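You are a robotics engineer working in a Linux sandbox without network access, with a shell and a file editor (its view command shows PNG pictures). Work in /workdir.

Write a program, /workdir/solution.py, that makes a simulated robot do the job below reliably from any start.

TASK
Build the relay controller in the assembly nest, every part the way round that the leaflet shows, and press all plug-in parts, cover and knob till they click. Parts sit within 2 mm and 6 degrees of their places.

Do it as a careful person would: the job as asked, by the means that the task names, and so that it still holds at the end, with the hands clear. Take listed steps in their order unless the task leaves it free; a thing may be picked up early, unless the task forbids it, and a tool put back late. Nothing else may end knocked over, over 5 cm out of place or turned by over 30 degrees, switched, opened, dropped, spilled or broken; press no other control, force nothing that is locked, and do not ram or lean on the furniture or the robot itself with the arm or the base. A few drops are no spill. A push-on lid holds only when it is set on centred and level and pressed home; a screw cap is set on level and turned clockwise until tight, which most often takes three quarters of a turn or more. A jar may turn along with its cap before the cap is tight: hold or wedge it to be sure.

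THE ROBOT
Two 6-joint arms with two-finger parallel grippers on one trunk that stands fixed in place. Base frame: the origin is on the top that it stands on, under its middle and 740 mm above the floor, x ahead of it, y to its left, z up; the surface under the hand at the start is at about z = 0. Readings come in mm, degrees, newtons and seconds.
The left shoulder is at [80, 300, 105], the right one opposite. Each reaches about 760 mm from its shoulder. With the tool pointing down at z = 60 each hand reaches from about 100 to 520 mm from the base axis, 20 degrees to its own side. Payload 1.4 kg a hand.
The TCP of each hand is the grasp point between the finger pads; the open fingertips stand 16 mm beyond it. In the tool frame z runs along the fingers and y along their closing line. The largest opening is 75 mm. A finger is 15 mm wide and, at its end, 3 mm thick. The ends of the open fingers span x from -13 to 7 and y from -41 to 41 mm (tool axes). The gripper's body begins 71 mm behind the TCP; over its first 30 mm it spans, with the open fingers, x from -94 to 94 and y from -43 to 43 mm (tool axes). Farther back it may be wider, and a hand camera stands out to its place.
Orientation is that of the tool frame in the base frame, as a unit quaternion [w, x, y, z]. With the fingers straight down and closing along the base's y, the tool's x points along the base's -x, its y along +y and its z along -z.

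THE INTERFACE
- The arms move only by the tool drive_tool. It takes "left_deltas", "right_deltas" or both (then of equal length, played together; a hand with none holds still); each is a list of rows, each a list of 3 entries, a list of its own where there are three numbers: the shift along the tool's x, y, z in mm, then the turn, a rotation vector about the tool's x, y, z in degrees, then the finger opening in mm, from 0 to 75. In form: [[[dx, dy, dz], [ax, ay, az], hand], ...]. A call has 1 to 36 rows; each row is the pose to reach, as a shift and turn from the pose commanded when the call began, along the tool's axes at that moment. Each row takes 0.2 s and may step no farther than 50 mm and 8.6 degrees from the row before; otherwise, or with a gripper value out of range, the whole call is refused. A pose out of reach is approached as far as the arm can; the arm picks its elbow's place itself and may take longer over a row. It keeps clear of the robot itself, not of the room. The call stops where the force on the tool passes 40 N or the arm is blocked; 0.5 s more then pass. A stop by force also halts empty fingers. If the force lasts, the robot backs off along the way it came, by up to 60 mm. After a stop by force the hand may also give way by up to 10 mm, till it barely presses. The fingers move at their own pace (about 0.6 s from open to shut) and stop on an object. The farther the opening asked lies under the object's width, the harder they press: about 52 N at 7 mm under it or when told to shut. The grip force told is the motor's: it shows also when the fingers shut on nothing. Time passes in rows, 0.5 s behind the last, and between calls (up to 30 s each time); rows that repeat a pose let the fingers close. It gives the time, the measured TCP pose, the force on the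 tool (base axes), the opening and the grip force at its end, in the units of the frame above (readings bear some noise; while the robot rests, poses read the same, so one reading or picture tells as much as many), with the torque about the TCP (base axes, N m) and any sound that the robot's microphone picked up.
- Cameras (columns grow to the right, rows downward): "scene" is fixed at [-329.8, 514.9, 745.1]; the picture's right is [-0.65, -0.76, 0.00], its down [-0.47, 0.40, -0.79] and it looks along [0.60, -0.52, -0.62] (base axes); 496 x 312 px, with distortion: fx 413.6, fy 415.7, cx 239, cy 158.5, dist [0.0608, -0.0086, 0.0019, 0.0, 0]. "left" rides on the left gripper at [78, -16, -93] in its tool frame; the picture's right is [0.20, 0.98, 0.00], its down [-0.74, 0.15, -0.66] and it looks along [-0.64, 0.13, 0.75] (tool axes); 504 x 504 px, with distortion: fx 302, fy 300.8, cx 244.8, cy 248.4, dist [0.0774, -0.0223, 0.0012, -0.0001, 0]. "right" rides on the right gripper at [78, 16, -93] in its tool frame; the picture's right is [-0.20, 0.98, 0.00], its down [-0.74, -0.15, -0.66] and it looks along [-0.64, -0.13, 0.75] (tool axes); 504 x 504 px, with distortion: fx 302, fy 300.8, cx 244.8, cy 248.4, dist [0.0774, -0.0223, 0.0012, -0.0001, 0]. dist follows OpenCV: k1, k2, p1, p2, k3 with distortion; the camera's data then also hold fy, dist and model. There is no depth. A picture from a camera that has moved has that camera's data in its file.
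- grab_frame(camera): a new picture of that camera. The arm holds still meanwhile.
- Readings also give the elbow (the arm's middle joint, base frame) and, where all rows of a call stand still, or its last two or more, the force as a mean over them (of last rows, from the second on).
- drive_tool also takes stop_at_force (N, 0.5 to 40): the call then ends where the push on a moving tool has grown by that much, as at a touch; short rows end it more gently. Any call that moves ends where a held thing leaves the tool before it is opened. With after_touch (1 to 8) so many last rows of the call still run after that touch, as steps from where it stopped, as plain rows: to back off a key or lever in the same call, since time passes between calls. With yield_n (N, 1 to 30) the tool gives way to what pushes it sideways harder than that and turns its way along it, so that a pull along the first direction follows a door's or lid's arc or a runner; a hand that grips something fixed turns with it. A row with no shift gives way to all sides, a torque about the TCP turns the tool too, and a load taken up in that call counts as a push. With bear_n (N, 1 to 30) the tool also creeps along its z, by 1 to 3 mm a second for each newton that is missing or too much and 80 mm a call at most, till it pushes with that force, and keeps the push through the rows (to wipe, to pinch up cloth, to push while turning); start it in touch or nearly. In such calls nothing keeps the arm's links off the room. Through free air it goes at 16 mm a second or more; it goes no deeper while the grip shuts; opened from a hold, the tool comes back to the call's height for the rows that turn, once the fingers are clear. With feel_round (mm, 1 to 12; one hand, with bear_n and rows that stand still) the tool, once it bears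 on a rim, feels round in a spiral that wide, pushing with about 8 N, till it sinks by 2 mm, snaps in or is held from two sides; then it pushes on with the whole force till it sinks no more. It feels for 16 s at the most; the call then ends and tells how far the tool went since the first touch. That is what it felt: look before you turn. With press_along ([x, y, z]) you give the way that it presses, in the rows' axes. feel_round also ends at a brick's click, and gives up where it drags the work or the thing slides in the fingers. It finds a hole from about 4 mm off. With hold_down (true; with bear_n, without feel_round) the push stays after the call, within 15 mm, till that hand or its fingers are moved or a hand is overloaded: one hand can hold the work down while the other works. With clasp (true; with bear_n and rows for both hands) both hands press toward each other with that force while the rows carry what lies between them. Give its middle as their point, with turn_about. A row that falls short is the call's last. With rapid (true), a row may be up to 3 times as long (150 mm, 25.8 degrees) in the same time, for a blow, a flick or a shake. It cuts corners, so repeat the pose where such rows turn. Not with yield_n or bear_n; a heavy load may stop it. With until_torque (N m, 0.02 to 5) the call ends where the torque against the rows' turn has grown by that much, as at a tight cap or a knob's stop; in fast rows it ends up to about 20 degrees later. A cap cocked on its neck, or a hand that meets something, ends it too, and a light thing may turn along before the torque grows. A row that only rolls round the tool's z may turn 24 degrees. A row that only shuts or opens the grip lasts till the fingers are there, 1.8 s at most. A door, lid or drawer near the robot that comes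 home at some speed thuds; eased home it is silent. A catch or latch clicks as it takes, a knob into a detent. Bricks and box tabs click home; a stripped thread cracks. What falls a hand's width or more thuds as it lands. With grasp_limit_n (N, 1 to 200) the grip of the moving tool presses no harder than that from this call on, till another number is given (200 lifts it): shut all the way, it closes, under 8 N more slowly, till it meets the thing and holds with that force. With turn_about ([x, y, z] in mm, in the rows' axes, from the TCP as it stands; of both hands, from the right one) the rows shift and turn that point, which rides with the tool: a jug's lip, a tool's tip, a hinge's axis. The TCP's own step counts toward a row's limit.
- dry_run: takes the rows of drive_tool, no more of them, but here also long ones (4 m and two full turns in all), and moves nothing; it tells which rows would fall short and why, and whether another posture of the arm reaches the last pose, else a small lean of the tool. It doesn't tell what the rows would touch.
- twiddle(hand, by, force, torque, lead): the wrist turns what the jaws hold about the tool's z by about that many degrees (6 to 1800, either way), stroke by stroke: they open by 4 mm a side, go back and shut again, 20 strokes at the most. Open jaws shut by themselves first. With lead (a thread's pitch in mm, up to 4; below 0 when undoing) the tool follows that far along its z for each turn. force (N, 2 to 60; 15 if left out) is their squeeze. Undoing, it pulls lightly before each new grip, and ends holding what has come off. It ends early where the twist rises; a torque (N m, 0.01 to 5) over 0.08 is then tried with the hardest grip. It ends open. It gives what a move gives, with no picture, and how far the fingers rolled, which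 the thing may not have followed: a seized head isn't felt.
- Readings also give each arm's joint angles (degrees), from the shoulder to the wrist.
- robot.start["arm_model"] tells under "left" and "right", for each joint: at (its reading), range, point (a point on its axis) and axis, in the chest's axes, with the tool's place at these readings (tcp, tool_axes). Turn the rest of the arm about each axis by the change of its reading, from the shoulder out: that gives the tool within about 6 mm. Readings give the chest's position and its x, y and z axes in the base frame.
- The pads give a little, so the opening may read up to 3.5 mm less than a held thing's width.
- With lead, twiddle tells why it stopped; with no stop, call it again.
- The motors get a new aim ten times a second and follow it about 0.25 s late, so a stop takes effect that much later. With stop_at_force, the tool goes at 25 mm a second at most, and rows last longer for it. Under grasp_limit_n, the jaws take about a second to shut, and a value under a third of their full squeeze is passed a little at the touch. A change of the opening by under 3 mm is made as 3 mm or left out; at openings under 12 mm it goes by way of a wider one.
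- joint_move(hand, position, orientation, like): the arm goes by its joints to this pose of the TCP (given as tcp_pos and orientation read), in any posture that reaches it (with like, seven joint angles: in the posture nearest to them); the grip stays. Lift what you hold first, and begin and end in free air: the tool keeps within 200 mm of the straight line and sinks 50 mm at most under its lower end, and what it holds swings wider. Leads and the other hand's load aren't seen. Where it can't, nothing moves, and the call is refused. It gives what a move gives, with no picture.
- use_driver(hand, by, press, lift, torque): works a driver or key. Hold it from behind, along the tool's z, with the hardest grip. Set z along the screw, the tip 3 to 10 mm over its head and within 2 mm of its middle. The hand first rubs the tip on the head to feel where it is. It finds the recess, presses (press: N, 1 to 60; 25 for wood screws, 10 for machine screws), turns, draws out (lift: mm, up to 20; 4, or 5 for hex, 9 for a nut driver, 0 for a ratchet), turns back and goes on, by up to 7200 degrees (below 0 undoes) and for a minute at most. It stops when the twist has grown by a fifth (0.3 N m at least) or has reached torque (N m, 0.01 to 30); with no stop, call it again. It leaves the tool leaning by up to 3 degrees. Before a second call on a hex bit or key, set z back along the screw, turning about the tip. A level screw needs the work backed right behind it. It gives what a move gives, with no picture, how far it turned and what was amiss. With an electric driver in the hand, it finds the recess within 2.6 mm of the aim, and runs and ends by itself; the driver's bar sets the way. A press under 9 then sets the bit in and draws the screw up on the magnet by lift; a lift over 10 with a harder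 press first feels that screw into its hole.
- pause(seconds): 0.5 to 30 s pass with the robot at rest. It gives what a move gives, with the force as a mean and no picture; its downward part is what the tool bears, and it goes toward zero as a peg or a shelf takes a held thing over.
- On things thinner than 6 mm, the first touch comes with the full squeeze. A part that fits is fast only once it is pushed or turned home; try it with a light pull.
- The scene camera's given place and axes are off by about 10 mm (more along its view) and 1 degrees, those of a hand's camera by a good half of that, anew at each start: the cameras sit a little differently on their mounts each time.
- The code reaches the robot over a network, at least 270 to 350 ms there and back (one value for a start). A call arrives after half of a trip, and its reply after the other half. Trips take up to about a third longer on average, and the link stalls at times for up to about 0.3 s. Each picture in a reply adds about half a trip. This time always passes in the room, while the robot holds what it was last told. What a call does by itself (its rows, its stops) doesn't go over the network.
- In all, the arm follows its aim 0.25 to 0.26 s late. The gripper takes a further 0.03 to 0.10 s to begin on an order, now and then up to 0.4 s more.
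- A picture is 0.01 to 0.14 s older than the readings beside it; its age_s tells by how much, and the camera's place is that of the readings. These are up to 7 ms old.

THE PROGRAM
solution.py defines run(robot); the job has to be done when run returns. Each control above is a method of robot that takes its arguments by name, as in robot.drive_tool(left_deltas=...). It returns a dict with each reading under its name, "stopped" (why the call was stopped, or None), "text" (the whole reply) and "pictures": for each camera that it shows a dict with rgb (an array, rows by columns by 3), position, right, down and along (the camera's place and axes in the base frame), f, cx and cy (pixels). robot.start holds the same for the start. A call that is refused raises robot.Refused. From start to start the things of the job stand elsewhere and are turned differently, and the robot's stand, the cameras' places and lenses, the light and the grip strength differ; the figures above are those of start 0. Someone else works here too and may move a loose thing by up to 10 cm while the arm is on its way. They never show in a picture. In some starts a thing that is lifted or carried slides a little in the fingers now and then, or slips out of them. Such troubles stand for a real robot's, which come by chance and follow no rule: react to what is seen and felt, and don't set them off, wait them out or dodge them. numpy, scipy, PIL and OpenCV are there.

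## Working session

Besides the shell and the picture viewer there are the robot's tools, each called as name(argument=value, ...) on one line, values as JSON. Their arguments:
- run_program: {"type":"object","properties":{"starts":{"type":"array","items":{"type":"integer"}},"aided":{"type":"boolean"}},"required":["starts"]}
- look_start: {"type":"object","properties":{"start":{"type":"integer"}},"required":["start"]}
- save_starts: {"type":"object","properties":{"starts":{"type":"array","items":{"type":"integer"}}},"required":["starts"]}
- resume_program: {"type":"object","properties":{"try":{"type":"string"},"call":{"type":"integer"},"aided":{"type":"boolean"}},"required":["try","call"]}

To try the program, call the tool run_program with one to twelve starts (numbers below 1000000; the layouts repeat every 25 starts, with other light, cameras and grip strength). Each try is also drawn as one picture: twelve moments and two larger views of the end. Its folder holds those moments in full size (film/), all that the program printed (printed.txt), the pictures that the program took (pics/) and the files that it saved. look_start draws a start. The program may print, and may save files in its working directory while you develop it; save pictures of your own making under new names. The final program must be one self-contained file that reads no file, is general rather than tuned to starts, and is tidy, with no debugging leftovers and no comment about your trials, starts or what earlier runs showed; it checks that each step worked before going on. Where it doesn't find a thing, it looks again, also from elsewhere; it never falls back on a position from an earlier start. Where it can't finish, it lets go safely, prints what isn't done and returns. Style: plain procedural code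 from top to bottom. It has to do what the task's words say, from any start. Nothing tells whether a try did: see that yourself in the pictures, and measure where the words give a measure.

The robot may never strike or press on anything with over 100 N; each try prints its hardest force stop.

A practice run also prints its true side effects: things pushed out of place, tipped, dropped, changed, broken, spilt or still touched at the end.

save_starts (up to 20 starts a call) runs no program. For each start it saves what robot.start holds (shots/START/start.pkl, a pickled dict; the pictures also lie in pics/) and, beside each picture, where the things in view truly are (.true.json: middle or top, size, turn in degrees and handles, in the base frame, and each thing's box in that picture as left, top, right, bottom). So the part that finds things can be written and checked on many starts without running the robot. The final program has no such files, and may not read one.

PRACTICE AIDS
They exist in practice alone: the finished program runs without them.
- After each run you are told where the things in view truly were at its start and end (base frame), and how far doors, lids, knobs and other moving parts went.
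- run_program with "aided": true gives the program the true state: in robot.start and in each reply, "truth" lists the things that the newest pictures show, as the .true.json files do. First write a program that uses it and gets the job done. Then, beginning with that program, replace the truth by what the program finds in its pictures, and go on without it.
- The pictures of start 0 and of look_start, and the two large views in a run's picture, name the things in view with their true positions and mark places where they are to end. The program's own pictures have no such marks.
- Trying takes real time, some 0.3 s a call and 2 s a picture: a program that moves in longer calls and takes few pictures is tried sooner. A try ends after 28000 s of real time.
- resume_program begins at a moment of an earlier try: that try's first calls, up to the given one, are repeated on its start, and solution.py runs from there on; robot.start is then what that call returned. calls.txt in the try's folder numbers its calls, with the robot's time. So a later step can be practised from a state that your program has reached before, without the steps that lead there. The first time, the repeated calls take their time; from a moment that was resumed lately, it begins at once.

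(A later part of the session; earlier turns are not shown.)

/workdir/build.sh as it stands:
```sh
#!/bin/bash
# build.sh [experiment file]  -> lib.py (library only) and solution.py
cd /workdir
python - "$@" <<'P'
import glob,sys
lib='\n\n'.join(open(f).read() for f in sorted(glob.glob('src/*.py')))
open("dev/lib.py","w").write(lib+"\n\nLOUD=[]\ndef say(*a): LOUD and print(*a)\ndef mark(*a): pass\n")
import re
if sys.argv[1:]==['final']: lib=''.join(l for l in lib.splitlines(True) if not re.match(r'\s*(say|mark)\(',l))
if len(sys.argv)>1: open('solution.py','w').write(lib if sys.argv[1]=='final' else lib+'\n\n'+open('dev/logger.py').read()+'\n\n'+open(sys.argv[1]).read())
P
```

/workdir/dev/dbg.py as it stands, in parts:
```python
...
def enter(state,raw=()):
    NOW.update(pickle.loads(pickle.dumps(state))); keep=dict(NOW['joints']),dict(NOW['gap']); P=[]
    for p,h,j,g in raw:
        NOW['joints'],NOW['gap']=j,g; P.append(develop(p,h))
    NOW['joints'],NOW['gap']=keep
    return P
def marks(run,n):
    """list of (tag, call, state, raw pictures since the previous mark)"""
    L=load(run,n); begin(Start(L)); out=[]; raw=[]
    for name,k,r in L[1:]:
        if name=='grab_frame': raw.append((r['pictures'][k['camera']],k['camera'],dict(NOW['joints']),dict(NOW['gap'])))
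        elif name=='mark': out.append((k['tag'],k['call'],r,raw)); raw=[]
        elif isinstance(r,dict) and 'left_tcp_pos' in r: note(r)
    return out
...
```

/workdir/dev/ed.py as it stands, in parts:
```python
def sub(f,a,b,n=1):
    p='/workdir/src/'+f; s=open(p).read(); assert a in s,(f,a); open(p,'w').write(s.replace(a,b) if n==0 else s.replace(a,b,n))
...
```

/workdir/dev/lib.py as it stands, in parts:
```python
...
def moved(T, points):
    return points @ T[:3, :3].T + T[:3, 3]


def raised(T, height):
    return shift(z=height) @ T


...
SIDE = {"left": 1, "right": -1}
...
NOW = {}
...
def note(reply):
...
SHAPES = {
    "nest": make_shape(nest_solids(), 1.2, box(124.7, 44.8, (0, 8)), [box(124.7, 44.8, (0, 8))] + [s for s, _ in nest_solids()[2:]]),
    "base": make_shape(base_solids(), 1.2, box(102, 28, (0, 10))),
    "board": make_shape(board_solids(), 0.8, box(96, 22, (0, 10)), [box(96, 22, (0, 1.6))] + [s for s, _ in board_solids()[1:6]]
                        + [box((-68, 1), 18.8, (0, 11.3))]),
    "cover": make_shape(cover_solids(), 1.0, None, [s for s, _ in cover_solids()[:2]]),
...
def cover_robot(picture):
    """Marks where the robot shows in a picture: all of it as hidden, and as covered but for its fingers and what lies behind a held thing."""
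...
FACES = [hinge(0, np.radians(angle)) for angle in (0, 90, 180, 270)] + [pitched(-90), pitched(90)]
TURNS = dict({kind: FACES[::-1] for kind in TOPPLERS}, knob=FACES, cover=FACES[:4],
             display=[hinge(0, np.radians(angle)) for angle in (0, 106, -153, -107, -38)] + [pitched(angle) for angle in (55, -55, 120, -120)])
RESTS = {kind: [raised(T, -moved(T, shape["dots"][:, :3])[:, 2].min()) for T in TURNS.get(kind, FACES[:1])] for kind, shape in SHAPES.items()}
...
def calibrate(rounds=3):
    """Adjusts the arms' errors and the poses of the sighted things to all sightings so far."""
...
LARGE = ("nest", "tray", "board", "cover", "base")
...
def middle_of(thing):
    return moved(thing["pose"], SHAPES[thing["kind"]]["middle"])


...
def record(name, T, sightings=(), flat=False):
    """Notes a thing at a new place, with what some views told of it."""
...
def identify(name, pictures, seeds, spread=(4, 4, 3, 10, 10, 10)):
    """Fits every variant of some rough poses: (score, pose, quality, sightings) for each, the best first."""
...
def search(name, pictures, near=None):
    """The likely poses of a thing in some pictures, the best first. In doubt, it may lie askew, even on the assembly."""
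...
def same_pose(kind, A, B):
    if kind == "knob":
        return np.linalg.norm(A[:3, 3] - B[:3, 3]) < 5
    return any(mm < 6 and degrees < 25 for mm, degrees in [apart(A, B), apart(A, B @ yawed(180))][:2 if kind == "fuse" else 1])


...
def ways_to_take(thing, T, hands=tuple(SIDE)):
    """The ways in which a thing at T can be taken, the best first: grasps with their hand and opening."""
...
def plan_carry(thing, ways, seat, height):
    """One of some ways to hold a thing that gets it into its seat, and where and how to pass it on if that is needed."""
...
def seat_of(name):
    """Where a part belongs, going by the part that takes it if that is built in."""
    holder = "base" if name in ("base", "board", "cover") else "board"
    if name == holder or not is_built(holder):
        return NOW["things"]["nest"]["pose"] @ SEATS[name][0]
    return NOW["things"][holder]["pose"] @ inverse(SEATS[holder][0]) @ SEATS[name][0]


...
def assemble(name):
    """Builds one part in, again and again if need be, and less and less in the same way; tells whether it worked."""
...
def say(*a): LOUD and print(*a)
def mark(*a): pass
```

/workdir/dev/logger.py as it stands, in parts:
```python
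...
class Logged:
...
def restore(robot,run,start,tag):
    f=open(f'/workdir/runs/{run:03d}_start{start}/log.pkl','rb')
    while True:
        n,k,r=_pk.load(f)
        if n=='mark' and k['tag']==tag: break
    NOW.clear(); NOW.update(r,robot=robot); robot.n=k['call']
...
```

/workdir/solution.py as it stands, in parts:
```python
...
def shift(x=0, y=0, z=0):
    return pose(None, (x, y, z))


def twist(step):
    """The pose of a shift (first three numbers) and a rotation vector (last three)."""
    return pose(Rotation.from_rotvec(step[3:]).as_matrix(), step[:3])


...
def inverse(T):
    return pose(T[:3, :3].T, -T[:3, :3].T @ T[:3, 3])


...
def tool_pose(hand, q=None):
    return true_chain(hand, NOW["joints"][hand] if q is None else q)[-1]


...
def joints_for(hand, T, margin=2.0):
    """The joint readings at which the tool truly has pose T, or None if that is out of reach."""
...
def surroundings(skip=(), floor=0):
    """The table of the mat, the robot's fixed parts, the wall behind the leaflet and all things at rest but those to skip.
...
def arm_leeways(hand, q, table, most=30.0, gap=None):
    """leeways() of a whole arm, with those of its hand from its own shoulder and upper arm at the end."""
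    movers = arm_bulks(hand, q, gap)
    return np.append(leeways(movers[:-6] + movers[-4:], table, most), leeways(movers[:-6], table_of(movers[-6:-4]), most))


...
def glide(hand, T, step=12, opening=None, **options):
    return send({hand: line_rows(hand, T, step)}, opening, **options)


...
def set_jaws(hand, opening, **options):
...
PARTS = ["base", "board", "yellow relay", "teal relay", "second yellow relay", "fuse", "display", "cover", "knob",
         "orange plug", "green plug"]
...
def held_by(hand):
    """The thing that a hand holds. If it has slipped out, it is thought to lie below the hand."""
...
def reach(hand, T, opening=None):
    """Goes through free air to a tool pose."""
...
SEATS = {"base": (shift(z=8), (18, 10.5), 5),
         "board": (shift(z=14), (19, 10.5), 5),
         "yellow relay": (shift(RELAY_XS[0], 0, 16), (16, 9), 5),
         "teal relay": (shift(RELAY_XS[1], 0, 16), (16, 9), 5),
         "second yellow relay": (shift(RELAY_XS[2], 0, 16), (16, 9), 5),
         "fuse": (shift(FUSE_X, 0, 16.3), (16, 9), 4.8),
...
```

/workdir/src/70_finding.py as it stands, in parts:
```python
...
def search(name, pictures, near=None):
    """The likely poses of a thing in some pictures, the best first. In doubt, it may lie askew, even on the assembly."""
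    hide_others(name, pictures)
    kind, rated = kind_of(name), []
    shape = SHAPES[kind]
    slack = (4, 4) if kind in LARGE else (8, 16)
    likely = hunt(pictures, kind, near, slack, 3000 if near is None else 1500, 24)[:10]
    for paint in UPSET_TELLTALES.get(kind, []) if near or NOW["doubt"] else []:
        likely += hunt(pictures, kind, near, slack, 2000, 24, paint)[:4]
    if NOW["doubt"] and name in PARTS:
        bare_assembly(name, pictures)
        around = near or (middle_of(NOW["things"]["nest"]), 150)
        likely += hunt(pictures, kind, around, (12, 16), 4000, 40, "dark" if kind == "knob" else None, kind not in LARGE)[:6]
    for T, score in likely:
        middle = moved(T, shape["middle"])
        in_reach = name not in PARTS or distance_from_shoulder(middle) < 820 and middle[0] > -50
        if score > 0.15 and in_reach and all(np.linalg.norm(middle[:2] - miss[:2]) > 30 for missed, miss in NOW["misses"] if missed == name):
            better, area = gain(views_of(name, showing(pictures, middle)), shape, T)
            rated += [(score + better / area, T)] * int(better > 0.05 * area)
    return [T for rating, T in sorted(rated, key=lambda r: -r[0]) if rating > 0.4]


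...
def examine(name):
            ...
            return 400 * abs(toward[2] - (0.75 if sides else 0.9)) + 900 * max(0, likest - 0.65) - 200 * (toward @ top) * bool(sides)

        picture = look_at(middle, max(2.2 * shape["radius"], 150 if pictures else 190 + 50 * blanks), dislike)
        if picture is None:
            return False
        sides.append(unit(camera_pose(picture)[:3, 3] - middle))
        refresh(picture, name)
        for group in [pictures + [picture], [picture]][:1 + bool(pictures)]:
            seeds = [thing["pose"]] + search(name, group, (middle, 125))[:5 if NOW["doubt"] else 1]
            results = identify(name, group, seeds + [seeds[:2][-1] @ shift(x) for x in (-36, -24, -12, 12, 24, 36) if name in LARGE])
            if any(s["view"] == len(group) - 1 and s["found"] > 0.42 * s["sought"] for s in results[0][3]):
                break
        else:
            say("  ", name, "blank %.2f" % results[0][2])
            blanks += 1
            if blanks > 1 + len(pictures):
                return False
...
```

```bash
cd /workdir/dev; python - <<'E'
from dbg import *
M=marks(30,603)
for t,c,st,raw in M:
    if c in(20,89,168,191): 
        enter(st); print('==',t,c)
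        print({k:(v['pose'][:3,3].round(1),v['flat']) for k,v in NOW['things'].items() if k in LARGE})
        for h in SIDE:
            l=NOW['learnt'][h]; print(h,(l[:6]*[1,1,1,57,57,57]).round(1),np.degrees(l[6:12]).round(1),np.degrees(l[12:18]).round(2),(l[18:]*[1,1,1,57,57,57]).round(1))
        if c in (20,168):
          for s in NOW['sightings']: print('   ',s['hand'],s['thing'] and (s['thing']['name'],s['thing']['flat']),int(s['found']),s['sought'],round(s.get('misfit',-1)),round(s['seen'][2,3]))
E
```

```text
== survey 20
{'nest': (array([372.9, 159.2,  -7. ]), True), 'tray': (array([178.4, -29.1,  -0.4]), True), 'board': (array([612.9, 335.3,  -1.7]), True), 'cover': (array([764. , 283. ,  -0.1]), True), 'base': (array([329. , 393.1,  -0.2]), True)}
left [ 0.2 -0.1 -2.6  0.5  0.1 -0. ] [-0.3 -0.   0.1  1.6 -0.   1.8] [0.   0.03 0.1  0.3  0.48 0.07] [ 1.9  2.   6.6 -0.1 -0.2 -0.2]
right [-0.2  0.1 -1.3  0.2  0.   0. ] [ 0.4 -0.3 -0.8  1.3  0.3  0. ] [0.   0.03 0.1  0.31 0.66 0.07] [ 2.  -2.8 -2.   0.2  0.4  0.1]
    left None 222 257 1 -8
    right None 219 250 2 2
    left None 240 274 1 -2
    right None 221 264 2 0
    left ('nest', True) 358 418 13 316
    left ('nest', True) 49 59 5 362
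    left ('nest', True) 294 332 6 268
    left ('nest', True) 409 472 11 451
    right ('nest', True) 268 316 2 446
    left ('nest', True) 554 631 20 376
    right ('nest', True) 255 295 3 415
    left ('tray', True) 247 284 8 416
    right ('tray', True) 229 264 4 422
    left ('tray', True) 480 561 11 373
    right ('tray', True) 469 553 4 374
    left ('board', True) 127 152 1 527
    left ('board', True) 61 73 2 356
    left ('board', True) 105 129 3 354
    left ('board', True) 249 294 4 429
    left ('board', True) 260 310 3 489
    left ('cover', True) 65 79 0 624
    left ('cover', True) 130 151 3 426
    left ('cover', True) 317 365 8 488
    left ('base', True) 166 193 2 319
    left ('base', True) 149 174 4 316
    left ('base', True) 292 353 8 339
    left ('base', True) 203 248 1 392
== plan base 89
{'nest': (array([368.7, 159.9,  -6.3]), True), 'tray': (array([175.8, -28.7,  -0.5]), True), 'board': (array([608.5, 336.2,  -1.7]), True), 'cover': (array([759.1, 284.6,  -0.2]), True), 'base': (array([325.8, 391.4,  -0.3]), np.True_)}
left [ 0.3  0.3 -8.6  0.6 -0.5  0. ] [-0.5  0.3 -0.7  2.5 -0.1  1.8] [0.   0.04 0.13 0.23 0.55 0.07] [ 2.   1.9  6.5 -0.1 -0.3 -0.2]
right [-0.3 -0.3 -5.7  0.3 -0.6 -0. ] [ 0.6  0.5 -1.5  1.9  0.2  0.1] [0.   0.03 0.1  0.29 0.65 0.07] [ 2.  -2.8 -2.   0.2  0.4  0.1]
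== plan yellow relay 168
{'nest': (array([368. , 160.5,  -5.9]), True), 'tray': (array([175.1, -28.1,  -0.5]), True), 'board': (array([368.3, 160.7,   8.2]), False), 'cover': (array([759. , 285.1,  -0.1]), True), 'base': (array([368.3, 160.7,   2.2]), False)}
left [ 0.3  1.1 -8.8  0.6 -0.7  0. ] [-0.4  0.3 -0.5  2.5 -0.1  1.8] [0.   0.03 0.11 0.24 0.57 0.07] [ 2.   1.9  6.5 -0.1 -0.3 -0.2]
right [-0.3 -1.1 -4.6  0.  -1.3 -0. ] [ 0.6  1.  -0.6  1.1  0.1  0.1] [0.   0.04 0.1  0.36 0.55 0.07] [ 2.1 -2.7 -2.   0.3  0.5  0. ]
    left None 222 257 1 -8
    right None 219 250 2 2
    left None 240 274 2 -2
    right None 221 264 3 0
    left ('nest', True) 358 418 5 316
    left ('nest', True) 49 59 5 362
    left ('nest', True) 294 332 3 268
    left ('nest', True) 409 472 4 451
    right ('nest', True) 268 316 3 446
    left ('nest', True) 554 631 6 376
    right ('nest', True) 255 295 1 415
    left ('tray', True) 247 284 9 416
    right ('tray', True) 229 264 4 422
    left ('tray', True) 480 561 18 373
    right ('tray', True) 469 553 5 374
    left ('board', True) 127 152 1 527
    left ('board', True) 61 73 2 356
    left ('board', True) 105 129 1 354
    left ('board', True) 249 294 4 429
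    left ('board', True) 260 310 4 489
    left ('cover', True) 65 79 0 624
    left ('cover', True) 130 151 4 426
    left ('cover', True) 317 365 8 488
    left ('base', True) 166 193 4 319
    left ('base', True) 149 174 6 316
    left ('base', True) 292 353 21 339
    left ('base', True) 203 248 2 392
    left ('nest', True) 624 702 5 241
    left ('nest', True) 439 503 5 159
    left ('nest', True) 258 295 2 123
    left ('yellow relay', False) 84 111 1 172
    left ('yellow relay', False) 109 144 1 135
    left ('nest', True) 961 1079 3 196
    left ('nest', True) 605 682 3 171
    left ('nest', True) 638 734 8 152
    left ('fuse', False) 66 86 0 180
    left ('fuse', False) 100 134 1 138
    left ('fuse', False) 78 94 1 141
    left ('nest', True) 393 443 2 143
    left ('nest', True) 256 291 5 66
    left ('green plug', False) 50 67 1 183
    left ('green plug', False) 110 162 1 134
    left ('nest', True) 795 891 6 241
    left ('nest', True) 365 411 2 129
    left ('nest', True) 360 411 6 90
    left ('green plug', np.False_) 65 78 1 178
    left ('green plug', np.False_) 98 144 2 143
    left ('nest', True) 785 880 6 241
    left ('nest', True) 104 119 1 217
    left ('base', np.True_) 286 363 5 218
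    left ('base', np.True_) 264 346 15 206
    left ('nest', True) 74 100 11 288
    left ('board', np.True_) 560 666 5 205
    left ('board', np.True_) 480 576 7 203
    left ('nest', True) 223 269 7 318
    left ('yellow relay', np.False_) 70 105 1 181
    left ('yellow relay', np.False_) 120 146 0 140
    right ('nest', True) 110 126 6 201
    right ('nest', True) 249 349 7 257
    right ('yellow relay', np.True_) 96 114 4 176
    right ('yellow relay', np.True_) 114 140 11 136
== trouble yellow relay 191
{'nest': (array([368. , 160.5,  -5.9]), True), 'tray': (array([175.1, -28.1,  -0.5]), True), 'board': (array([368.3, 160.7,   8.2]), False), 'cover': (array([759. , 285.1,  -0.1]), True), 'base': (array([368.3, 160.7,   2.2]), False)}
left [ 0.3  1.1 -8.8  0.6 -0.7  0. ] [-0.4  0.3 -0.5  2.5 -0.1  1.8] [0.   0.03 0.11 0.24 0.57 0.07] [ 2.   1.9  6.5 -0.1 -0.3 -0.2]
right [-0.3 -1.1 -4.6  0.  -1.3 -0. ] [ 0.6  1.  -0.6  1.1  0.1  0.1] [0.   0.04 0.1  0.36 0.55 0.07] [ 2.1 -2.7 -2.   0.3  0.5  0. ]
```

```bash
cd /workdir; diff -r src_r25 src_r30 | cut -c1-220 | head -330; cd dev; python -c "
from lib import *
for k in RESTS: print(k,[round(float(T[2,3]),2) for T in RESTS[k]])"
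```

```text
diff -r src_r25/20_arms.py src_r30/20_arms.py
182,183c182,184
<     NOW.update(robot=robot, joints={}, gap={}, opening={}, things={}, held={}, registered={}, sightings=[], misses=[], clicks=0, doubt=0,
<                chance=np.random.default_rng(0), balance={hand: np.ones(3) for hand in SIDE}, trim={hand: np.zeros(6) for hand in SIDE},
---
>     NOW.update(robot=robot, joints={}, gap={}, opening={}, things={}, held={}, registered={}, sightings=[], misses=[], fumbles=[],
>                clicks=0, doubt=0, chance=np.random.default_rng(0),
>                balance={hand: np.ones(3) for hand in SIDE}, trim={hand: np.zeros(6) for hand in SIDE},
diff -r src_r25/30_shapes.py src_r30/30_shapes.py
7c7
<            "pcb": (40, 105, 85), "blue": (25, 70, 130), "pink": (240, 178, 196),
---
>            "pcb": (40, 105, 85), "olive": (135, 155, 92), "blue": (25, 70, 130), "pink": (240, 178, 196),
96c96,97
<             (box(span(-14, 0.5), 12, (0, 8)), "dark"), (box(span(14, 0.5), 12, (0, 8)), "dark")]
---
>             (box(span(-14, 0.5), 12, (0, 8)), "dark"), (box(span(14, 0.5), 12, (0, 8)), "dark"),
>             (box(20, 22, (7.98, 7.98)) + [(0, 0, 9)], "olive")]
180c181,182
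<     "knob": make_shape([(drum(0, 0, 9.65, (0, 15.7)), "dark"), (drum(0, 0, 7.75, (15.6, 15.8)), "pale")], 0.5),
---
>     "knob": make_shape([(drum(0, 0, 9.65, (0, 15.7)), "dark"), (drum(0, 0, 7.75, (15.6, 15.8)), "pale")], 0.5, None,
>                        [drum(0, 0, 10, (0, 15.8), 10)]),
diff -r src_r25/40_vision.py src_r30/40_vision.py
204c204,205
<          "blue": (196, 226, 0.36, 2, 52, 999), "pink": (-45, -6, 0.1, 0.4, 110, 999), "grey": (190, 270, -1, 0.4, -99, 160)}
---
>          "olive": (66, 102, 0.22, 2, 55, 999), "blue": (196, 226, 0.36, 2, 52, 999), "pink": (-45, -6, 0.1, 0.4, 110, 999),
>          "grey": (190, 270, -1, 0.4, -99, 160)}
216c217
<     odds[:, PAINTS.index("dark")] *= 1 - 0.7 * odds[:, 3:9].max(1)
---
>     odds[:, PAINTS.index("dark")] *= 1 - 0.7 * odds[:, 3:10].max(1)
219c220
<     odds[:, PAINTS.index("steel")] = odds[:, PAINTS.index("digits")] = np.maximum(1 - odds[:, 3:11].max(1) - 0.7 * odds[:, 0], 0)
---
>     odds[:, PAINTS.index("steel")] = odds[:, PAINTS.index("digits")] = np.maximum(1 - odds[:, 3:12].max(1) - 0.7 * odds[:, 0], 0)
279c280
< def add_patches(shape, count=60):
---
> def add_patches(kind):
281c282
<     chance = np.random.default_rng(0)
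---
>     shape, chance = SHAPES[kind], np.random.default_rng(0)
288c289
<         found.append(rows[(owner == 0) & (rows[:, 5] > -0.5)])
---
>         found.append(rows[(owner == 0) & ((rows[:, 5] > -0.5) | (kind in UPSET_TELLTALES))])
290c291
<     found = found[(found[:, 6] != PAINTS.index("steel")) | (shape is SHAPES["display"])]
---
>     found = found[(found[:, 6] != PAINTS.index("steel")) | (kind == "display")]
292c293
<     shape["patches"] = found[chance.choice(len(found), count, replace=False, p=weight / weight.sum())]
---
>     shape["patches"] = found[chance.choice(len(found), 80 if kind in UPSET_TELLTALES else 60, replace=False, p=weight / weight.sum())]
342c343
< def hunt(pictures, kind, near=None, slack=(4, 4), tries=3000, keep=30):
---
> def hunt(pictures, kind, near=None, slack=(4, 4), tries=3000, keep=30, upset=None):
345a347
>     The search starts from the patches of a telltale paint; with upset, from those of that paint on the thing fallen over.
348,349c350,352
<     paint = PAINTS.index(TELLTALE[kind])
<     rests = np.array(RESTS[kind])[np.where(chance.random(tries) < 0.6, chance.integers(2, size=tries), chance.integers(6, size=tries)) % len(RESTS[kind])]
---
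>     paint = PAINTS.index(upset or TELLTALE[kind])
>     rests = RESTS[kind] + RESTS[kind][:2] * 4 if kind in TOPPLERS else RESTS[kind][1:] if upset else RESTS[kind][:1]
>     rests = np.array(rests)[chance.integers(len(rests), size=tries)]
383c386
<         strain += 3 * (np.abs(rests[:, 2, 0]) < 0.5) * (kind in TOPPLERS)
---
>         strain += 3 * (np.abs(rests[:, 2, 0]) < 0.5) if kind in TOPPLERS else 6 * bool(upset)
404a408
> UPSET_TELLTALES = {"knob": ["dark"], "display": ["pcb", "olive"], "cover": ["pale"]}
406,409c410,416
< LYING = [pitched(-90), pitched(90)] + [hinge(0, np.radians(angle)) for angle in (0, 90, 180, 270)]
< RESTS = {kind: [raised(T, -moved(T, shape["corners"])[:, 2].min()) for T in LYING] if kind in TOPPLERS else [np.eye(4)]
<          for kind, shape in SHAPES.items()}
< for each in SHAPES.values():
---
> 
> # The poses in which each kind of thing can rest on the mat, the usual ones first. The topplers can't stand on their pins.
> FACES = [hinge(0, np.radians(angle)) for angle in (0, 90, 180, 270)] + [pitched(-90), pitched(90)]
> TURNS = dict({kind: FACES[::-1] for kind in TOPPLERS}, knob=FACES, cover=FACES[:4],
>              display=[hinge(0, np.radians(angle)) for angle in (0, 106, -153, -107, -38)] + [pitched(angle) for angle in (55, -55, 120, -120)])
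> RESTS = {kind: [raised(T, -moved(T, shape["dots"][:, :3])[:, 2].min()) for T in TURNS.get(kind, FACES[:1])] for kind, shape in SHAPES.items()}
> for each in SHAPES:
diff -r src_r25/60_motion.py src_r30/60_motion.py
82a83
>     """Goes to some joint angles; goes back if the robot finds the way too near to its own body."""
87c88,89
<     stopped = send({hand: [row for leg in zip(path, path[1:]) for row in in_between(hand, leg)]}, opening)
---
>     rows = [row for leg in zip(path, path[1:]) for row in in_between(hand, leg)]
>     stopped = send({hand: rows}, opening)
93,94c95
<     if stopped or stride(NOW["joints"][hand], goal) > 14:
<         restate(hand)
---
>     if stopped:
95a97,101
>     if stride(NOW["joints"][hand], goal) > 14:
>         restate(hand)
>         send({hand: [path[0], *rows[:stride(NOW["joints"][hand], rows).argmin()]][::-1]})
>         restate(hand)
>         raise NoWay(f"the {hand} arm doesn't get through")
diff -r src_r25/70_finding.py src_r30/70_finding.py
19a20,24
> def is_upset(thing):
>     """Whether a thing lies on its side or on its top."""
>     return thing["kind"] in TOPPLERS or thing["pose"][2, 2] < 0.6
> 
> 
64,66c69
<     turns = [np.eye(4)] if kind in ("knob", "tray") else [np.eye(4), yawed(180)]
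<     if kind == "display":
<         turns = [yawed(angle) for angle in (0, 90, 180, 270)]
---
>     turns = {"tray": [np.eye(4)], "knob": FACES, "display": [yawed(angle) for angle in (0, 90, 180, 270)]}.get(kind, [np.eye(4), yawed(180)])
118c121,125
<     for T, score in hunt(pictures, kind, near, (4, 4) if kind in LARGE else (8, 16), 3000 if near is None else 1500, 24)[:10]:
---
>     slack = (4, 4) if kind in LARGE else (8, 16)
>     likely = hunt(pictures, kind, near, slack, 3000 if near is None else 1500, 24)[:10]
>     for paint in UPSET_TELLTALES.get(kind, []) if near or NOW["doubt"] else []:
>         likely += hunt(pictures, kind, near, slack, 2000, 24, paint)[:4]
>     for T, score in likely:
120c127
<         in_reach = name not in PARTS or distance_from_shoulder(middle) < 820
---
>         in_reach = name not in PARTS or distance_from_shoulder(middle) < 820 and middle[0] > -50
172c179
<             gather(["bin"] + PARTS, pictures)
---
>             gather(["bin"] + PARTS + ["second bin"], pictures)
247a255,261
> def tell_ends_apart(name, pictures, T):
>     """For a large thing whose ends look nearly alike: by how much the likelier way round leads, and its fit that way."""
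>     shape, views = SHAPES[kind_of(name)], views_of(name, pictures)
>     lead = gain(views, shape, T)[0] - gain(views, shape, T @ yawed(180))[0]
>     return abs(lead), fit(views, shape, T @ yawed(180 * (lead < 0)), (3, 3, 3, 3, 3, 3), (1.8, 1.2, 0.8))
> 
> 
254c268
<         middle, top = middle_of(thing), thing["pose"][:3, 2] * (kind in TOPPLERS)
---
>         middle, top = middle_of(thing), thing["pose"][:3, 2] * is_upset(thing)
279a294,295
>         if kind == "base":
>             lead, (T, quality, sightings) = tell_ends_apart(name, pictures, T)
diff -r src_r25/80_planning.py src_r30/80_planning.py
9a10,15
> def end_pinches(spots, height, angles, cost):
>     """Grasps from a thing's top to its foot at some spots, from the -y side at an angle of zero."""
>     return [dict(grasp, tool=shift(*spot, height / 2) @ hinge(0, np.pi / 2) @ grasp["tool"])
>             for spot in spots for grasp in pinches([(0, 0, 0)], 1, height, angles, cost)]
> 
> 
18,19c24
<     return grasps + [dict(grasp, tool=shift(0, 10 if kind == "fuse" else 6.5, top / 2) @ hinge(0, np.pi / 2) @ grasp["tool"])
<                      for grasp in pinches([(0, 0, 0)], 1, top, range(0, 360, 15), 80)]
---
>     return grasps + end_pinches([(0, 10 if kind == "fuse" else 6.5)], top, range(0, 360, 15), 80)
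22c27
< LEANS = range(-60, 61, 10)
---
> LEANS, ROUND = range(-60, 61, 10), range(0, 360, 10)
27,29c32,36
<     cover=pinches([(x, 0, z) for x, z in ((0, 25), (-35, 25), (35, 25), (-64, 29), (64, 29), (-94, 8), (94, 8))], 1, 56, LEANS),
<     display=pinches([(0, 0, 9.5)], 1, 44, LEANS) + pinches([(0, 0, 9.5), (0, -14, 9.5), (0, 14, 11)], 0, 40, LEANS, 10),
<     knob=[dict(grasp, tool=yawed(yaw) @ grasp["tool"]) for yaw in range(0, 180, 20) for grasp in pinches([(0, 0, 10)], 1, 19.5, LEANS)])
---
>     cover=pinches([(x, 0, z) for x, z in ((0, 25), (-35, 25), (35, 25), (-64, 29), (64, 29), (-94, 8), (94, 8))], 1, 56, LEANS)
>     + pinches([(x, 0, 7) for x in (-35, 35)], 1, 56, range(150, 211, 10))
>     + [grasp for y, angles in ((-20, range(-30, 31, 10)), (20, range(150, 211, 10))) for grasp in end_pinches([(-25, y), (0, y), (25, y)], 38.3, angles, 30)],
>     display=pinches([(0, 0, 9.5)], 1, 44, ROUND) + pinches([(0, 0, 9.5), (0, -14, 9.5), (0, 14, 11)], 0, 40, ROUND, 10),
>     knob=[dict(grasp, tool=yawed(yaw) @ grasp["tool"]) for yaw in range(0, 180, 20) for grasp in pinches([(0, 0, 10)], 1, 19.5, ROUND)])
51c58,61
<     return 0.6 * lean_of(T) + 2 * max(0, 15 - min(map(spare, postures))) + 3 * (4 - room)
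---
>     as_read = gripper_bulks(hand, chain(hand, postures[0])[-1], gap)
>     crowding = 20 - leeway(as_read, table_of([(FIXTURES, np.eye(4))]), 20)
>     fumbles = sum(who == hand and max(apart(T, tried)) < 14 for who, tried in NOW["fumbles"])
>     return 0.6 * lean_of(T) + 2 * max(0, 15 - min(map(spare, postures))) + 3 * (4 - room) + 4 * crowding + 15 * fumbles
131,132c141,143
<     if thing["kind"] in TOPPLERS and not (direct and NOW["held"]) and least > 35:
<         takers = [dict(grasp, hand=hand, opening=grasp["width"] + 10) for grasp in GRASPS[thing["kind"]][:72] for hand in SIDE]
---
>     if is_upset(thing) and not (direct and NOW["held"]) and least > 35:
>         from_top = [grasp for grasp in GRASPS[thing["kind"]] if lean_of(grasp["tool"]) < 38][:72]
>         takers = [dict(grasp, hand=hand, opening=grasp["width"] + 10) for grasp in from_top for hand in SIDE]
148c159
<     for x, y, yaw in NOW["chance"].uniform((170, -450, 0), (560, 450, 360), (700, 3)):
---
>     for x, y, yaw in NOW["chance"].uniform((170, -450, 0), (560, 450, 360), (2500 if thing["kind"] in LARGE else 700, 3)):
158,159c169,170
<     moves = []
<     for T in free_places(thing, min(RESTS[thing["kind"]], key=lambda rest: lean_of(rest @ ways[0]["tool"]) - 30 * (rest[2, 0] != 0))):
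---
>     moves, rests = [], RESTS[thing["kind"]][:6 if thing["kind"] in TOPPLERS else 1]
>     for T in free_places(thing, min(rests, key=lambda rest: lean_of(rest @ ways[0]["tool"]) - 30 * abs(rest[2, 0]))):
170,171c181,183
<     """The way that a thing is held in, and a free place to set it down, with the tool upright or as it is, even if it topples there."""
<     for turn in (DOWN @ inverse(way["tool"]), pose(thing["pose"][:3, :3])):
---
>     """The way that a thing is held in, and a free place to set it down on an edge, as near upright as it can be if it can stand."""
>     turns = [pitched(lean) @ DOWN @ inverse(way["tool"]) for lean in (0, -34, 34, -42, 42)] + [pose(thing["pose"][:3, :3])]
>     for turn in sorted(turns, key=lambda turn: -turn[2, 2] * (thing["kind"] not in TOPPLERS)):
182,183c194,195
<     spot = {"board": (14.4, 0, 26.3), "display": (0, 11, 20.3)}.get(thing["kind"])
<     return moved(T, np.array(spot)) if spot else np.append(middle_of(thing)[:2], moved(T, shape["corners"])[:, 2].max())
---
>     spot = {"board": (14.4, 0, 26.3), "display": (0, 11, 20.3)}.get(thing["kind"]) if T[2, 2] > 0.9 else None
>     return moved(T, np.array(spot)) if spot else np.append(middle_of(thing)[:2], moved(T, shape["dots"][:, :3])[:, 2].max())
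186,187c198,199
< def plan_touch(thing, spot, step, leans):
<     """The best hand and tool pose that put the shut fingertips on a spot of a thing and can then go some step, or None."""
---
> def plan_touch(thing, spot, step, leans, sink=0):
>     """The best hand and tool pose that put the shut fingertips on a spot of a thing and can then sink and go some step, or None."""
197c209
<         tools = [raised(T, 3), raised(T, 20), shift(*step) @ raised(T, 3)]
---
>         tools = [raised(T, 3 - sink), raised(T, 20), shift(*step) @ raised(T, 3 - sink)]
207c219
<     """A hand, a pose of its shut fingertips on a thing, and a step that drags the thing toward the open mat; or None.
---
>     """A hand, a pose of its shut fingertips at a thing, and a step that drags the thing toward the open mat; or None.
209c221,222
<     The fingertips creep forward on the thing. So that a tall one doesn't tip, they start behind its middle and go only a short way.
---
>     The fingers hook behind the thing. If they don't reach that far, they press on its top near the rear edge and go only
>     a short way, as they creep forward there and would tip it.
211,213c224,226
<     bulk, T, table = SHAPES[thing["kind"]]["bulk"], thing["pose"], surroundings([thing], -100)
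<     room, steps = leeways([(bulk, T)], table, 6), []
<     for angle, length in itertools.product(np.radians(range(0, 360, 20)), (40, 75)):
---
>     shape, T, table = SHAPES[thing["kind"]], thing["pose"], surroundings([thing], -100)
>     room, steps = leeways([(shape["bulk"], T)], table, 6), []
>     for angle, length in itertools.product(np.radians(range(0, 360, 20)), (35, 70)):
215,216c228
<         across = {"cover": abs(step @ T[:3, 1]), "knob": length}.get(thing["kind"], 0)
<         if across < 41 and all((leeways([(bulk, shift(*step * part) @ T)], table, 6) > room - 1).all() for part in (0.25, 0.5, 0.75, 1)):
---
>         if all((leeways([(shape["bulk"], shift(*step * part) @ T)], table, 6) > room - 1).all() for part in (0.25, 0.5, 0.75, 1)):
218c230
<             cost = max(far - 350, 250 - far, 0) + 0.7 * max(back - 100, 0) - leeway([(bulk, shift(*step) @ T)], table, 70)
---
>             cost = max(far - 350, 250 - far, 0) + 0.7 * max(back - 100, 0) - leeway([(shape["bulk"], shift(*step) @ T)], table, 70)
220,225c232,242
<     trail = {"cover": 19, "knob": 6}.get(thing["kind"], 3)
<     for _, step in sorted(steps, key=lambda option: option[0])[:8]:
<         spots = [top_of(thing) - trail * unit(step) + along * T[:3, 0] for along in ((0, -50, 50) if thing["kind"] == "cover" else (0,))]
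<         touch = plan_touch(thing, min(spots, key=distance_from_shoulder), step, (0, 15, 30, 42, 50, 56, 62, 68, 75))
<         if touch:
<             return *touch, step
---
>     spots = [top_of(thing) + along * T[:3, 0] for along in ((0, -40, 40) if thing["kind"] == "cover" else (0,))]
>     spot, own = min(spots, key=distance_from_shoulder), table_of([(shape["bulk"], T)])
>     for share, beyond, sink in ((1, 6, 8), (1, -5, 0), (0, 0, 0)):
>         for _, step in sorted(steps, key=lambda option: option[0])[:8]:
>             rear = next(k for k in range(300) if (own @ np.append(spot - k * unit(step) - (0, 0, 4), 1)).max(1).min() > 0)
>             trail = share * rear + beyond
>             step = step if sink else unit(step) * min(np.linalg.norm(step), trail + rear / 2 + 10)
>             touch = plan_touch(thing, spot - trail * unit(step), step, (0, 15, 30, 42, 50, 56, 62, 68, 75), sink)
>             if touch:
>                 say("   hook", beyond, rear)
>                 return *touch, step
diff -r src_r25/85_handling.py src_r30/85_handling.py
112a113
>     NOW["fumbles"].append((hand, tool))
diff -r src_r25/90_job.py src_r30/90_job.py
121,124c121,124
<     name, ways = thing["name"], ways_to_hold(thing)[:12]
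<     move = ways and plan_move(thing, ways, seat_of(name), SEATS[name][1][0])
<     if not move and NOW["held"]:
<         move = plan_release(thing, ways[0])
---
>     name, ways = thing["name"], ways_to_hold(thing)
>     move = ways and plan_move(thing, ways[:12], seat_of(name), SEATS[name][1][0])
>     if ways and not move and (NOW["held"] or is_upset(thing) and thing["kind"] not in TOPPLERS):
>         move = plan_release(thing, min(ways, key=lambda way: lean_of(way["tool"]) + way["cost"] / 4))
216d215
<             say("final", name, watch(hand, name).mean(0))
nest [-7.9]
base [0.0]
board [-1.5]
cover [0.0, 28.05, 38.35, 28.05]
yellow relay [6.1, 6.1, 14.3, 29.85, 14.3, 0.0]
teal relay [6.1, 6.1, 14.3, 29.85, 14.3, 0.0]
fuse [4.7, 4.7, 16.0, 27.0, 16.0, 0.0]
orange plug [6.45, 6.4, 12.0, 27.1, 12.0, 0.0]
green plug [6.45, 6.4, 15.5, 27.1, 15.5, 0.0]
display [0.0, 23.8, 26.97, 23.91, 7.39, 11.88, 11.88, 23.83, 23.83]
knob [0.0, 9.65, 15.8, 9.65, 9.65, 9.65]
tray [0.0]
bin [0.0]
leaflet [0.0]
```

```bash
cd /workdir/dev; python - <<'E'
from ed import *
sub('40_vision.py','''RESTS = {kind: [raised(T, -moved(T, shape["dots"][:, :3])[:, 2].min()) for T in TURNS.get(kind, FACES[:1])] for kind, shape in SHAPES.items()}
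''','''RESTS = {kind: [raised(T, -moved(T, shape["dots"][:, :3])[:, 2].min(initial=0)) for T in TURNS.get(kind, FACES[:1])]
         for kind, shape in SHAPES.items()}
''')
E
cd ..; ./build.sh; cd dev; python -c "
from lib import *
for k in RESTS: print(k,[round(float(T[2,3]),2) for T in RESTS[k]])"; cat t_survey.py
```

```text
nest [0.0]
base [0.0]
board [0.0]
cover [0.0, 28.05, 38.35, 28.05]
yellow relay [6.1, 6.1, 14.3, 29.85, 14.3, 0.0]
teal relay [6.1, 6.1, 14.3, 29.85, 14.3, 0.0]
fuse [4.7, 4.7, 16.0, 27.0, 16.0, 0.0]
orange plug [6.45, 6.4, 12.0, 27.1, 12.0, 0.0]
green plug [6.45, 6.4, 15.5, 27.1, 15.5, 0.0]
display [0.0, 23.8, 26.97, 23.91, 7.39, 11.88, 11.88, 23.83, 23.83]
knob [0.0, 9.65, 15.8, 9.65, 9.65, 9.65]
tray [0.0]
bin [0.0]
leaflet [0.0]
from dbg import *
import glob,re,lay
lay.SH['rework bin']='rework'
KIND={'yellow':'yellow relay','teal':'teal relay','green':'green plug','orange':'orange plug'}
def first(run,n):
    f=open(f'/workdir/runs/{run:03d}_start{n}/log.pkl','rb'); L0=pickle.load(f); begin(Start([L0])); raw=[]
    while True:
        name,k,r=pickle.load(f)
        if name=='grab_frame': raw.append((r['pictures'][k['camera']],k['camera'],dict(NOW['joints']),dict(NOW['gap'])))
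        elif name=='mark': return r,raw
        elif isinstance(r,dict) and 'left_tcp_pos' in r: note(r)
for d in sorted(glob.glob('/workdir/runs/'+sys.argv[1])):
    run,n=map(int,re.findall(r'(\d+)_start(\d+)',d)[0]); st,raw=first(run,n); P=enter(st,raw[-12:])
    old={k:middle_of(t) for k,t in NOW['things'].items()}
    for k in list(NOW['things']):
        if k not in LARGE and k!='leaflet': del NOW['things'][k]
    gather(["bin"] + PARTS + ["second bin"],P); N=inverse(NOW['things']['nest']['pose']); out=[]
    tr=[(KIND.get(k,k),np.array(t['centre'])) for k,t in lay.things(n%25)]
    for k in PARTS:
        if k not in NOW['things']: out.append(k+' MISSING'); continue
        m=middle_of(NOW['things'][k]); c=[np.linalg.norm((m-p)[:2]) for kk,p in tr if kk==kind_of(k)]
        o=min([np.linalg.norm((m-p)[:2]) for kk,p in old.items() if kind_of(kk)==kind_of(k)],default=-1)
        if c and min(c)>40 or o>20: out.append('%s off %d (old differs %d)'%(k,min(c,default=-1),o))
    print(run,n,[moved(N,middle_of(NOW['things'][k])).round()[:2].tolist() for k in ('bin','second bin') if k in NOW['things']],out,flush=True)
```

```bash
cd /workdir/dev; python - <<'E'
from dbg import *
M=marks(30,603)
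i=next(k for k,m in enumerate(M) if m[1]==191)
def fix():
    for t in list(NOW['things'].values())+[s['thing'] for s in NOW['sightings'] if s['thing']]:
        if t['kind'] in('nest','board'): t['rest']=np.eye(4)
    calibrate(8)
P=enter(M[i][2],M[i+1][3][:12]); fix(); NOW['doubt']=24
for p in P: cover_robot(p)
print(NOW['things']['nest']['pose'][:3,3]); name='yellow relay'
th=NOW['things'][name]; print(middle_of(th))
for g in ([0],[0,1],[5],[5,8],[0,5]):
    t0=time.time(); group=[P[k] for k in g]
    seeds=[th['pose']]+search(name,group,(middle_of(th),125))[:5]
    R=identify(name,group,seeds); T=R[0][1]
    lead=R[0][0]-max([r[0] for r in R if not same_pose('yellow relay',r[1],T)],default=-1e3)
    print(g,len(seeds),'q %.2f lead %.0f'%(R[0][2],lead),moved(T,SHAPES[name]['middle']).round(1),T[2,:3].round(2),round(time.time()-t0,1))
    if g==[0,1]: best=T
th=record(name,best)
t0=time.time(); W=ways_to_take(th,best); print(len(W),[(w['hand'],round(w['cost']),w['width']) for w in W[:8]],time.time()-t0)
c=plan_carry(th,W,seat_of(name),16); print(c and (c[0]['hand'],c[0]['cost'],c[2] and c[2]['cost']))
E
```

```text
[367.93 161.13  -0.19]
[410.89 200.84  37.78]
[0] 6 q 0.83 lead 32 [417.8 208.5  36.5] [0.92 0.14 0.36] 1.6
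[0, 1] 6 q 0.51 lead 9 [417.6 208.7  37.2] [-0.8   0.16 -0.57] 2.8
[5] 6 q 0.69 lead 42 [417.1 201.   27. ] [0.09 0.99 0.14] 1.3
[5, 8] 6 q 0.79 lead 3 [420.2 209.   34.8] [-0.93 -0.16  0.33] 2.9
[0, 5] 6 q 0.80 lead 36 [418.4 209.   36.6] [0.92 0.15 0.36] 2.9
24 [('left', 14, np.float64(29.0)), ('left', 22, np.float64(29.0)), ('left', 25, np.float64(29.0)), ('left', 25, np.float64(29.0)), ('left', 26, np.float64(29.0)), ('left', 26, np.float64(29.0)), ('left', 30, np.float64(29.0)), ('left', 30, np.float64(29.0))] 0.08229732513427734
None
```

```bash
cd /workdir/dev; python - <<'E'
from ed import *
sub('70_finding.py','[:5 if NOW["doubt"] else 1]','[:8 if NOW["doubt"] else 1]')
sub('70_finding.py','kind not in LARGE)[:6]','kind not in LARGE)[:8]')
E
cd ..; cat > exp/resume.py <<'E'
def run(robot):
    robot=Logged(robot); restore(robot,30,603,'trouble yellow relay'); note(robot.start)
    for t in list(NOW['things'].values())+[s['thing'] for s in NOW['sightings'] if s['thing']]:
        if t['kind'] in('nest','board'): t['rest']=np.eye(4)
    calibrate(8)
    global ATTEMPTS
    ATTEMPTS=4
    try: say('RESULT',assemble('yellow relay'))
    except Exception: say(_tb.format_exc())
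    mark('end')
E
./build.sh exp/resume.py; grep -n "^ *19[01]\|^ *18[89]" runs/030_start603/calls.txt | cut -c1-200
```

```text
188:188 385.1 s drive_tool
189:189 388.8 s drive_tool
190:190 389.8 s joint_move
191:191 390.9 s drive_tool
```

resume_program(try="030_start603", call=190)

```text
start 603: the program ran to its end; ended at 504 s after 79 calls; force stops 0; side effects: none; picture: runs/031_start603/film.png
truly, at the start (base frame, mm): dark grey housing base middle [332.0, 391.0, 7.0], turned 33.0 degrees; blue main board middle [620.0, 334.0, 13.0], turned -134.0 degrees; yellow plug-in relay middle [432.0, 141.0, 13.0], turned -45.0 degrees; teal plug-in relay middle [112.0, 195.0, 7.0], turned -114.0 degrees; yellow plug-in relay middle [422.0, 32.0, 7.0], turned -22.0 degrees; red fuse carrier middle [384.0, 193.0, 13.0], turned 10.0 degrees; green terminal plug middle [481.0, 171.0, 7.0], turned 68.0 degrees; orange terminal plug middle [179.0, 222.0, 7.0], turned 126.0 degrees; small display board middle [238.0, -136.0, 18.0], turned 35.0 degrees; pale grey housing cover middle [772.0, 282.0, 20.0], turned -105.0 degrees; black knob middle [231.0, -240.0, 8.0], turned -138.0 degrees; finished goods bin middle [258.0, -428.0, 30.0], turned -135.0 degrees; foam kit tray middle [184.0, -28.0, 7.0], turned -135.0 degrees; controller leaflet middle [556.0, -34.0, 133.0], turned -134.0 degrees
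truly, at the end (base frame, mm): dark grey housing base middle [382.0, 162.0, 15.0], turned -135.0 degrees; blue main board middle [379.0, 159.0, 27.0], turned -135.0 degrees; yellow plug-in relay middle [421.0, 201.0, 31.0], turned -136.0 degrees; teal plug-in relay middle [112.0, 195.0, 7.0], turned -114.0 degrees; yellow plug-in relay middle [422.0, 32.0, 7.0], turned -22.0 degrees; red fuse carrier middle [353.0, -12.0, 5.0], turned -8.0 degrees; green terminal plug middle [467.0, 148.0, 7.0], turned 68.0 degrees; small display board middle [238.0, -136.0, 18.0], turned 35.0 degrees; pale grey housing cover middle [772.0, 282.0, 20.0], turned -105.0 degrees; black knob middle [231.0, -240.0, 8.0], turned -138.0 degrees; controller leaflet middle [556.0, -34.0, 133.0], turned -134.0 degrees; foam kit tray middle [184.0, -28.0, 7.0], turned -135.0 degrees; finished goods bin middle [258.0, -428.0, 30.0], turned -135.0 degrees
```

```bash
cd /workdir; cut -c1-170 runs/031_start603/dbg.txt | grep -v "settled\|reg "
```

```text
 191   391 TROUBLE the yellow relay slipped out of the fingers
 191   391 ## trouble yellow relay real 2 cpu 1
 193   393    yellow relay 1 left q 0.82 lead 34 [412.3 192.7  32.1] [ 0.93 -0.22  0.3 ]
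 195   401    yellow relay 2 left q 0.84 lead 167 [412.5 193.2  29.3] [0.94 0.15 0.32]
 195   401    flat False 0.40 [417.4 171.4   8.1] [ 1.  0. -0.]
 195   401 carry yellow relay ('left', 41) None
 195   401 ## plan yellow relay real 18 cpu 7
 197   411    sight q 0.87 [111]
 197   411    hover [-1.5  1.3 -0.5  0.  -0.3 -1. ]
 201   416    closed [-0.2 -0.2  0.1 -0.   0.2 -0.2] 27.8 29.0
 203   418    held q 0.82 [0.82] [ 0.4  0.2  1.2 -0.4 -0.7 -0.3] 2
 203   418 carry yellow relay ('left', 0) None
 203   418 ## held yellow relay real 38 cpu 8
 207   430    watch [-0.5 -1.7 17.5  0.2  0.4  0.1]
 210   433    watch [ 0.3 -2.1 15.8 -0.2 -0.2 -0.4]
 211   435 aim [0. 0.]
 211   435 ## lined yellow relay real 77 cpu 9
 214   437    watch [ 0.  -2.2  5.6 -0.3  0.3  0.6]
 215   442    push 22
 218   443    watch [-0.2 -2.   5.6 -0.1  1.2 -0.2]
 221   445    watch [ 0.3 -3.3  8.  -0.7  1.1  0.1]
 226   452 aim [-0.    0.88]
 226   452 ## lined yellow relay real 120 cpu 11
 229   453    watch [-1.6 -0.2  5.6 -0.2  0.5 -0.2]
 230   458    push 22
 233   460    watch [-1.8 -0.2  5.7  0.   1.4 -0.7]
 236   462    watch [-1.3 -1.1  8.4 -0.5  1.1 -0.6]
 237   465 aim [0.79 0.94]
 237   465 ## lined yellow relay real 159 cpu 12
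 240   466    watch [ 0.8  1.6  5.7  0.4  0.4 -0.5]
 241   471    push 22
 244   472    watch [ 0.5  1.6  5.7  0.2  1.6 -1.2]
 247   475    watch [ 0.3  0.4  8.5 -0.5  1.3 -1.3]
 250   479 aim [0.34 0.59]
 250   479 ## lined yellow relay real 202 cpu 13
 253   481    watch [-0.4  2.4  5.6  0.2  0.5 -0. ]
 254   486    push 22
 257   487    watch [-0.6  2.6  5.5 -0.6  1.2 -1. ]
 260   490    watch [-0.4 -0.2  7.7 -1.1  1.  -0.9]
 262   493 aim [0.41 0.16]
 262   493 ## lined yellow relay real 242 cpu 15
 265   495    watch [ 0.5 -0.1  5.1  0.2  0.3  0. ]
 266   500       heard snap
 266   500    push 22
 267   501 ## final yellow relay real 261 cpu 15
 269   504 ## built yellow relay real 264 cpu 15
 269   504 RESULT True
 269   504 ## end real 264 cpu 15
```

```bash
cd /workdir; cat > exp/drop2.py <<'E'
import os
class Capped(BaseException): pass
_send=send
def send(*a,**k):
    if NOW['reply']['t']>CAP: raise Capped()
    return _send(*a,**k)
CAP=2600
_n=int(os.getcwd().split('start')[-1]); _rng=np.random.default_rng(_n)
_todo=[PARTS[(_n*4+k)%11] for k in (0,3,6,8)]
_insert=insert
def insert(hand,name):
    if name in _todo:
        _todo.remove(name); th=held_by(hand); s=15 if name in LARGE else 22
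        for k in range(200):
            T=seat_of(name)@shift(_rng.uniform(-s,s),_rng.uniform(-s,s)*.7,SEATS[name][1][0]+_rng.uniform(5,40))@twist(np.r_[0,0,0,_rng.normal(0,.12,3)])
            q=joints_for(hand,T@inverse(th['grip']),3)
            if q is not None and arm_leeways(hand,q,surroundings(),gap=th['width']+12).min()>6: break
        reach(hand,T@inverse(th['grip'])); set_jaws(hand,th['width']+10); glide(hand,raised(tool_pose(hand),15)); set_jaws(hand,0); say('DROPPED',name); mark('dropped '+name)
        held_by(hand); say('STILL HELD')
    return _insert(hand,name)
_run=run
def run(robot):
    try: _run(Logged(robot))
    except Capped: say('CAPPED')
    except Exception: say(_tb.format_exc())
    mark('end')
E
./build.sh exp/drop2.py; python -c "
import ast;ast.parse(open('solution.py').read())"; rm -rf src_r32; cp -r src src_r32; df -h /workdir | tail -1
```

```text
/dev/vda        252G   21G   61G  26% /
```

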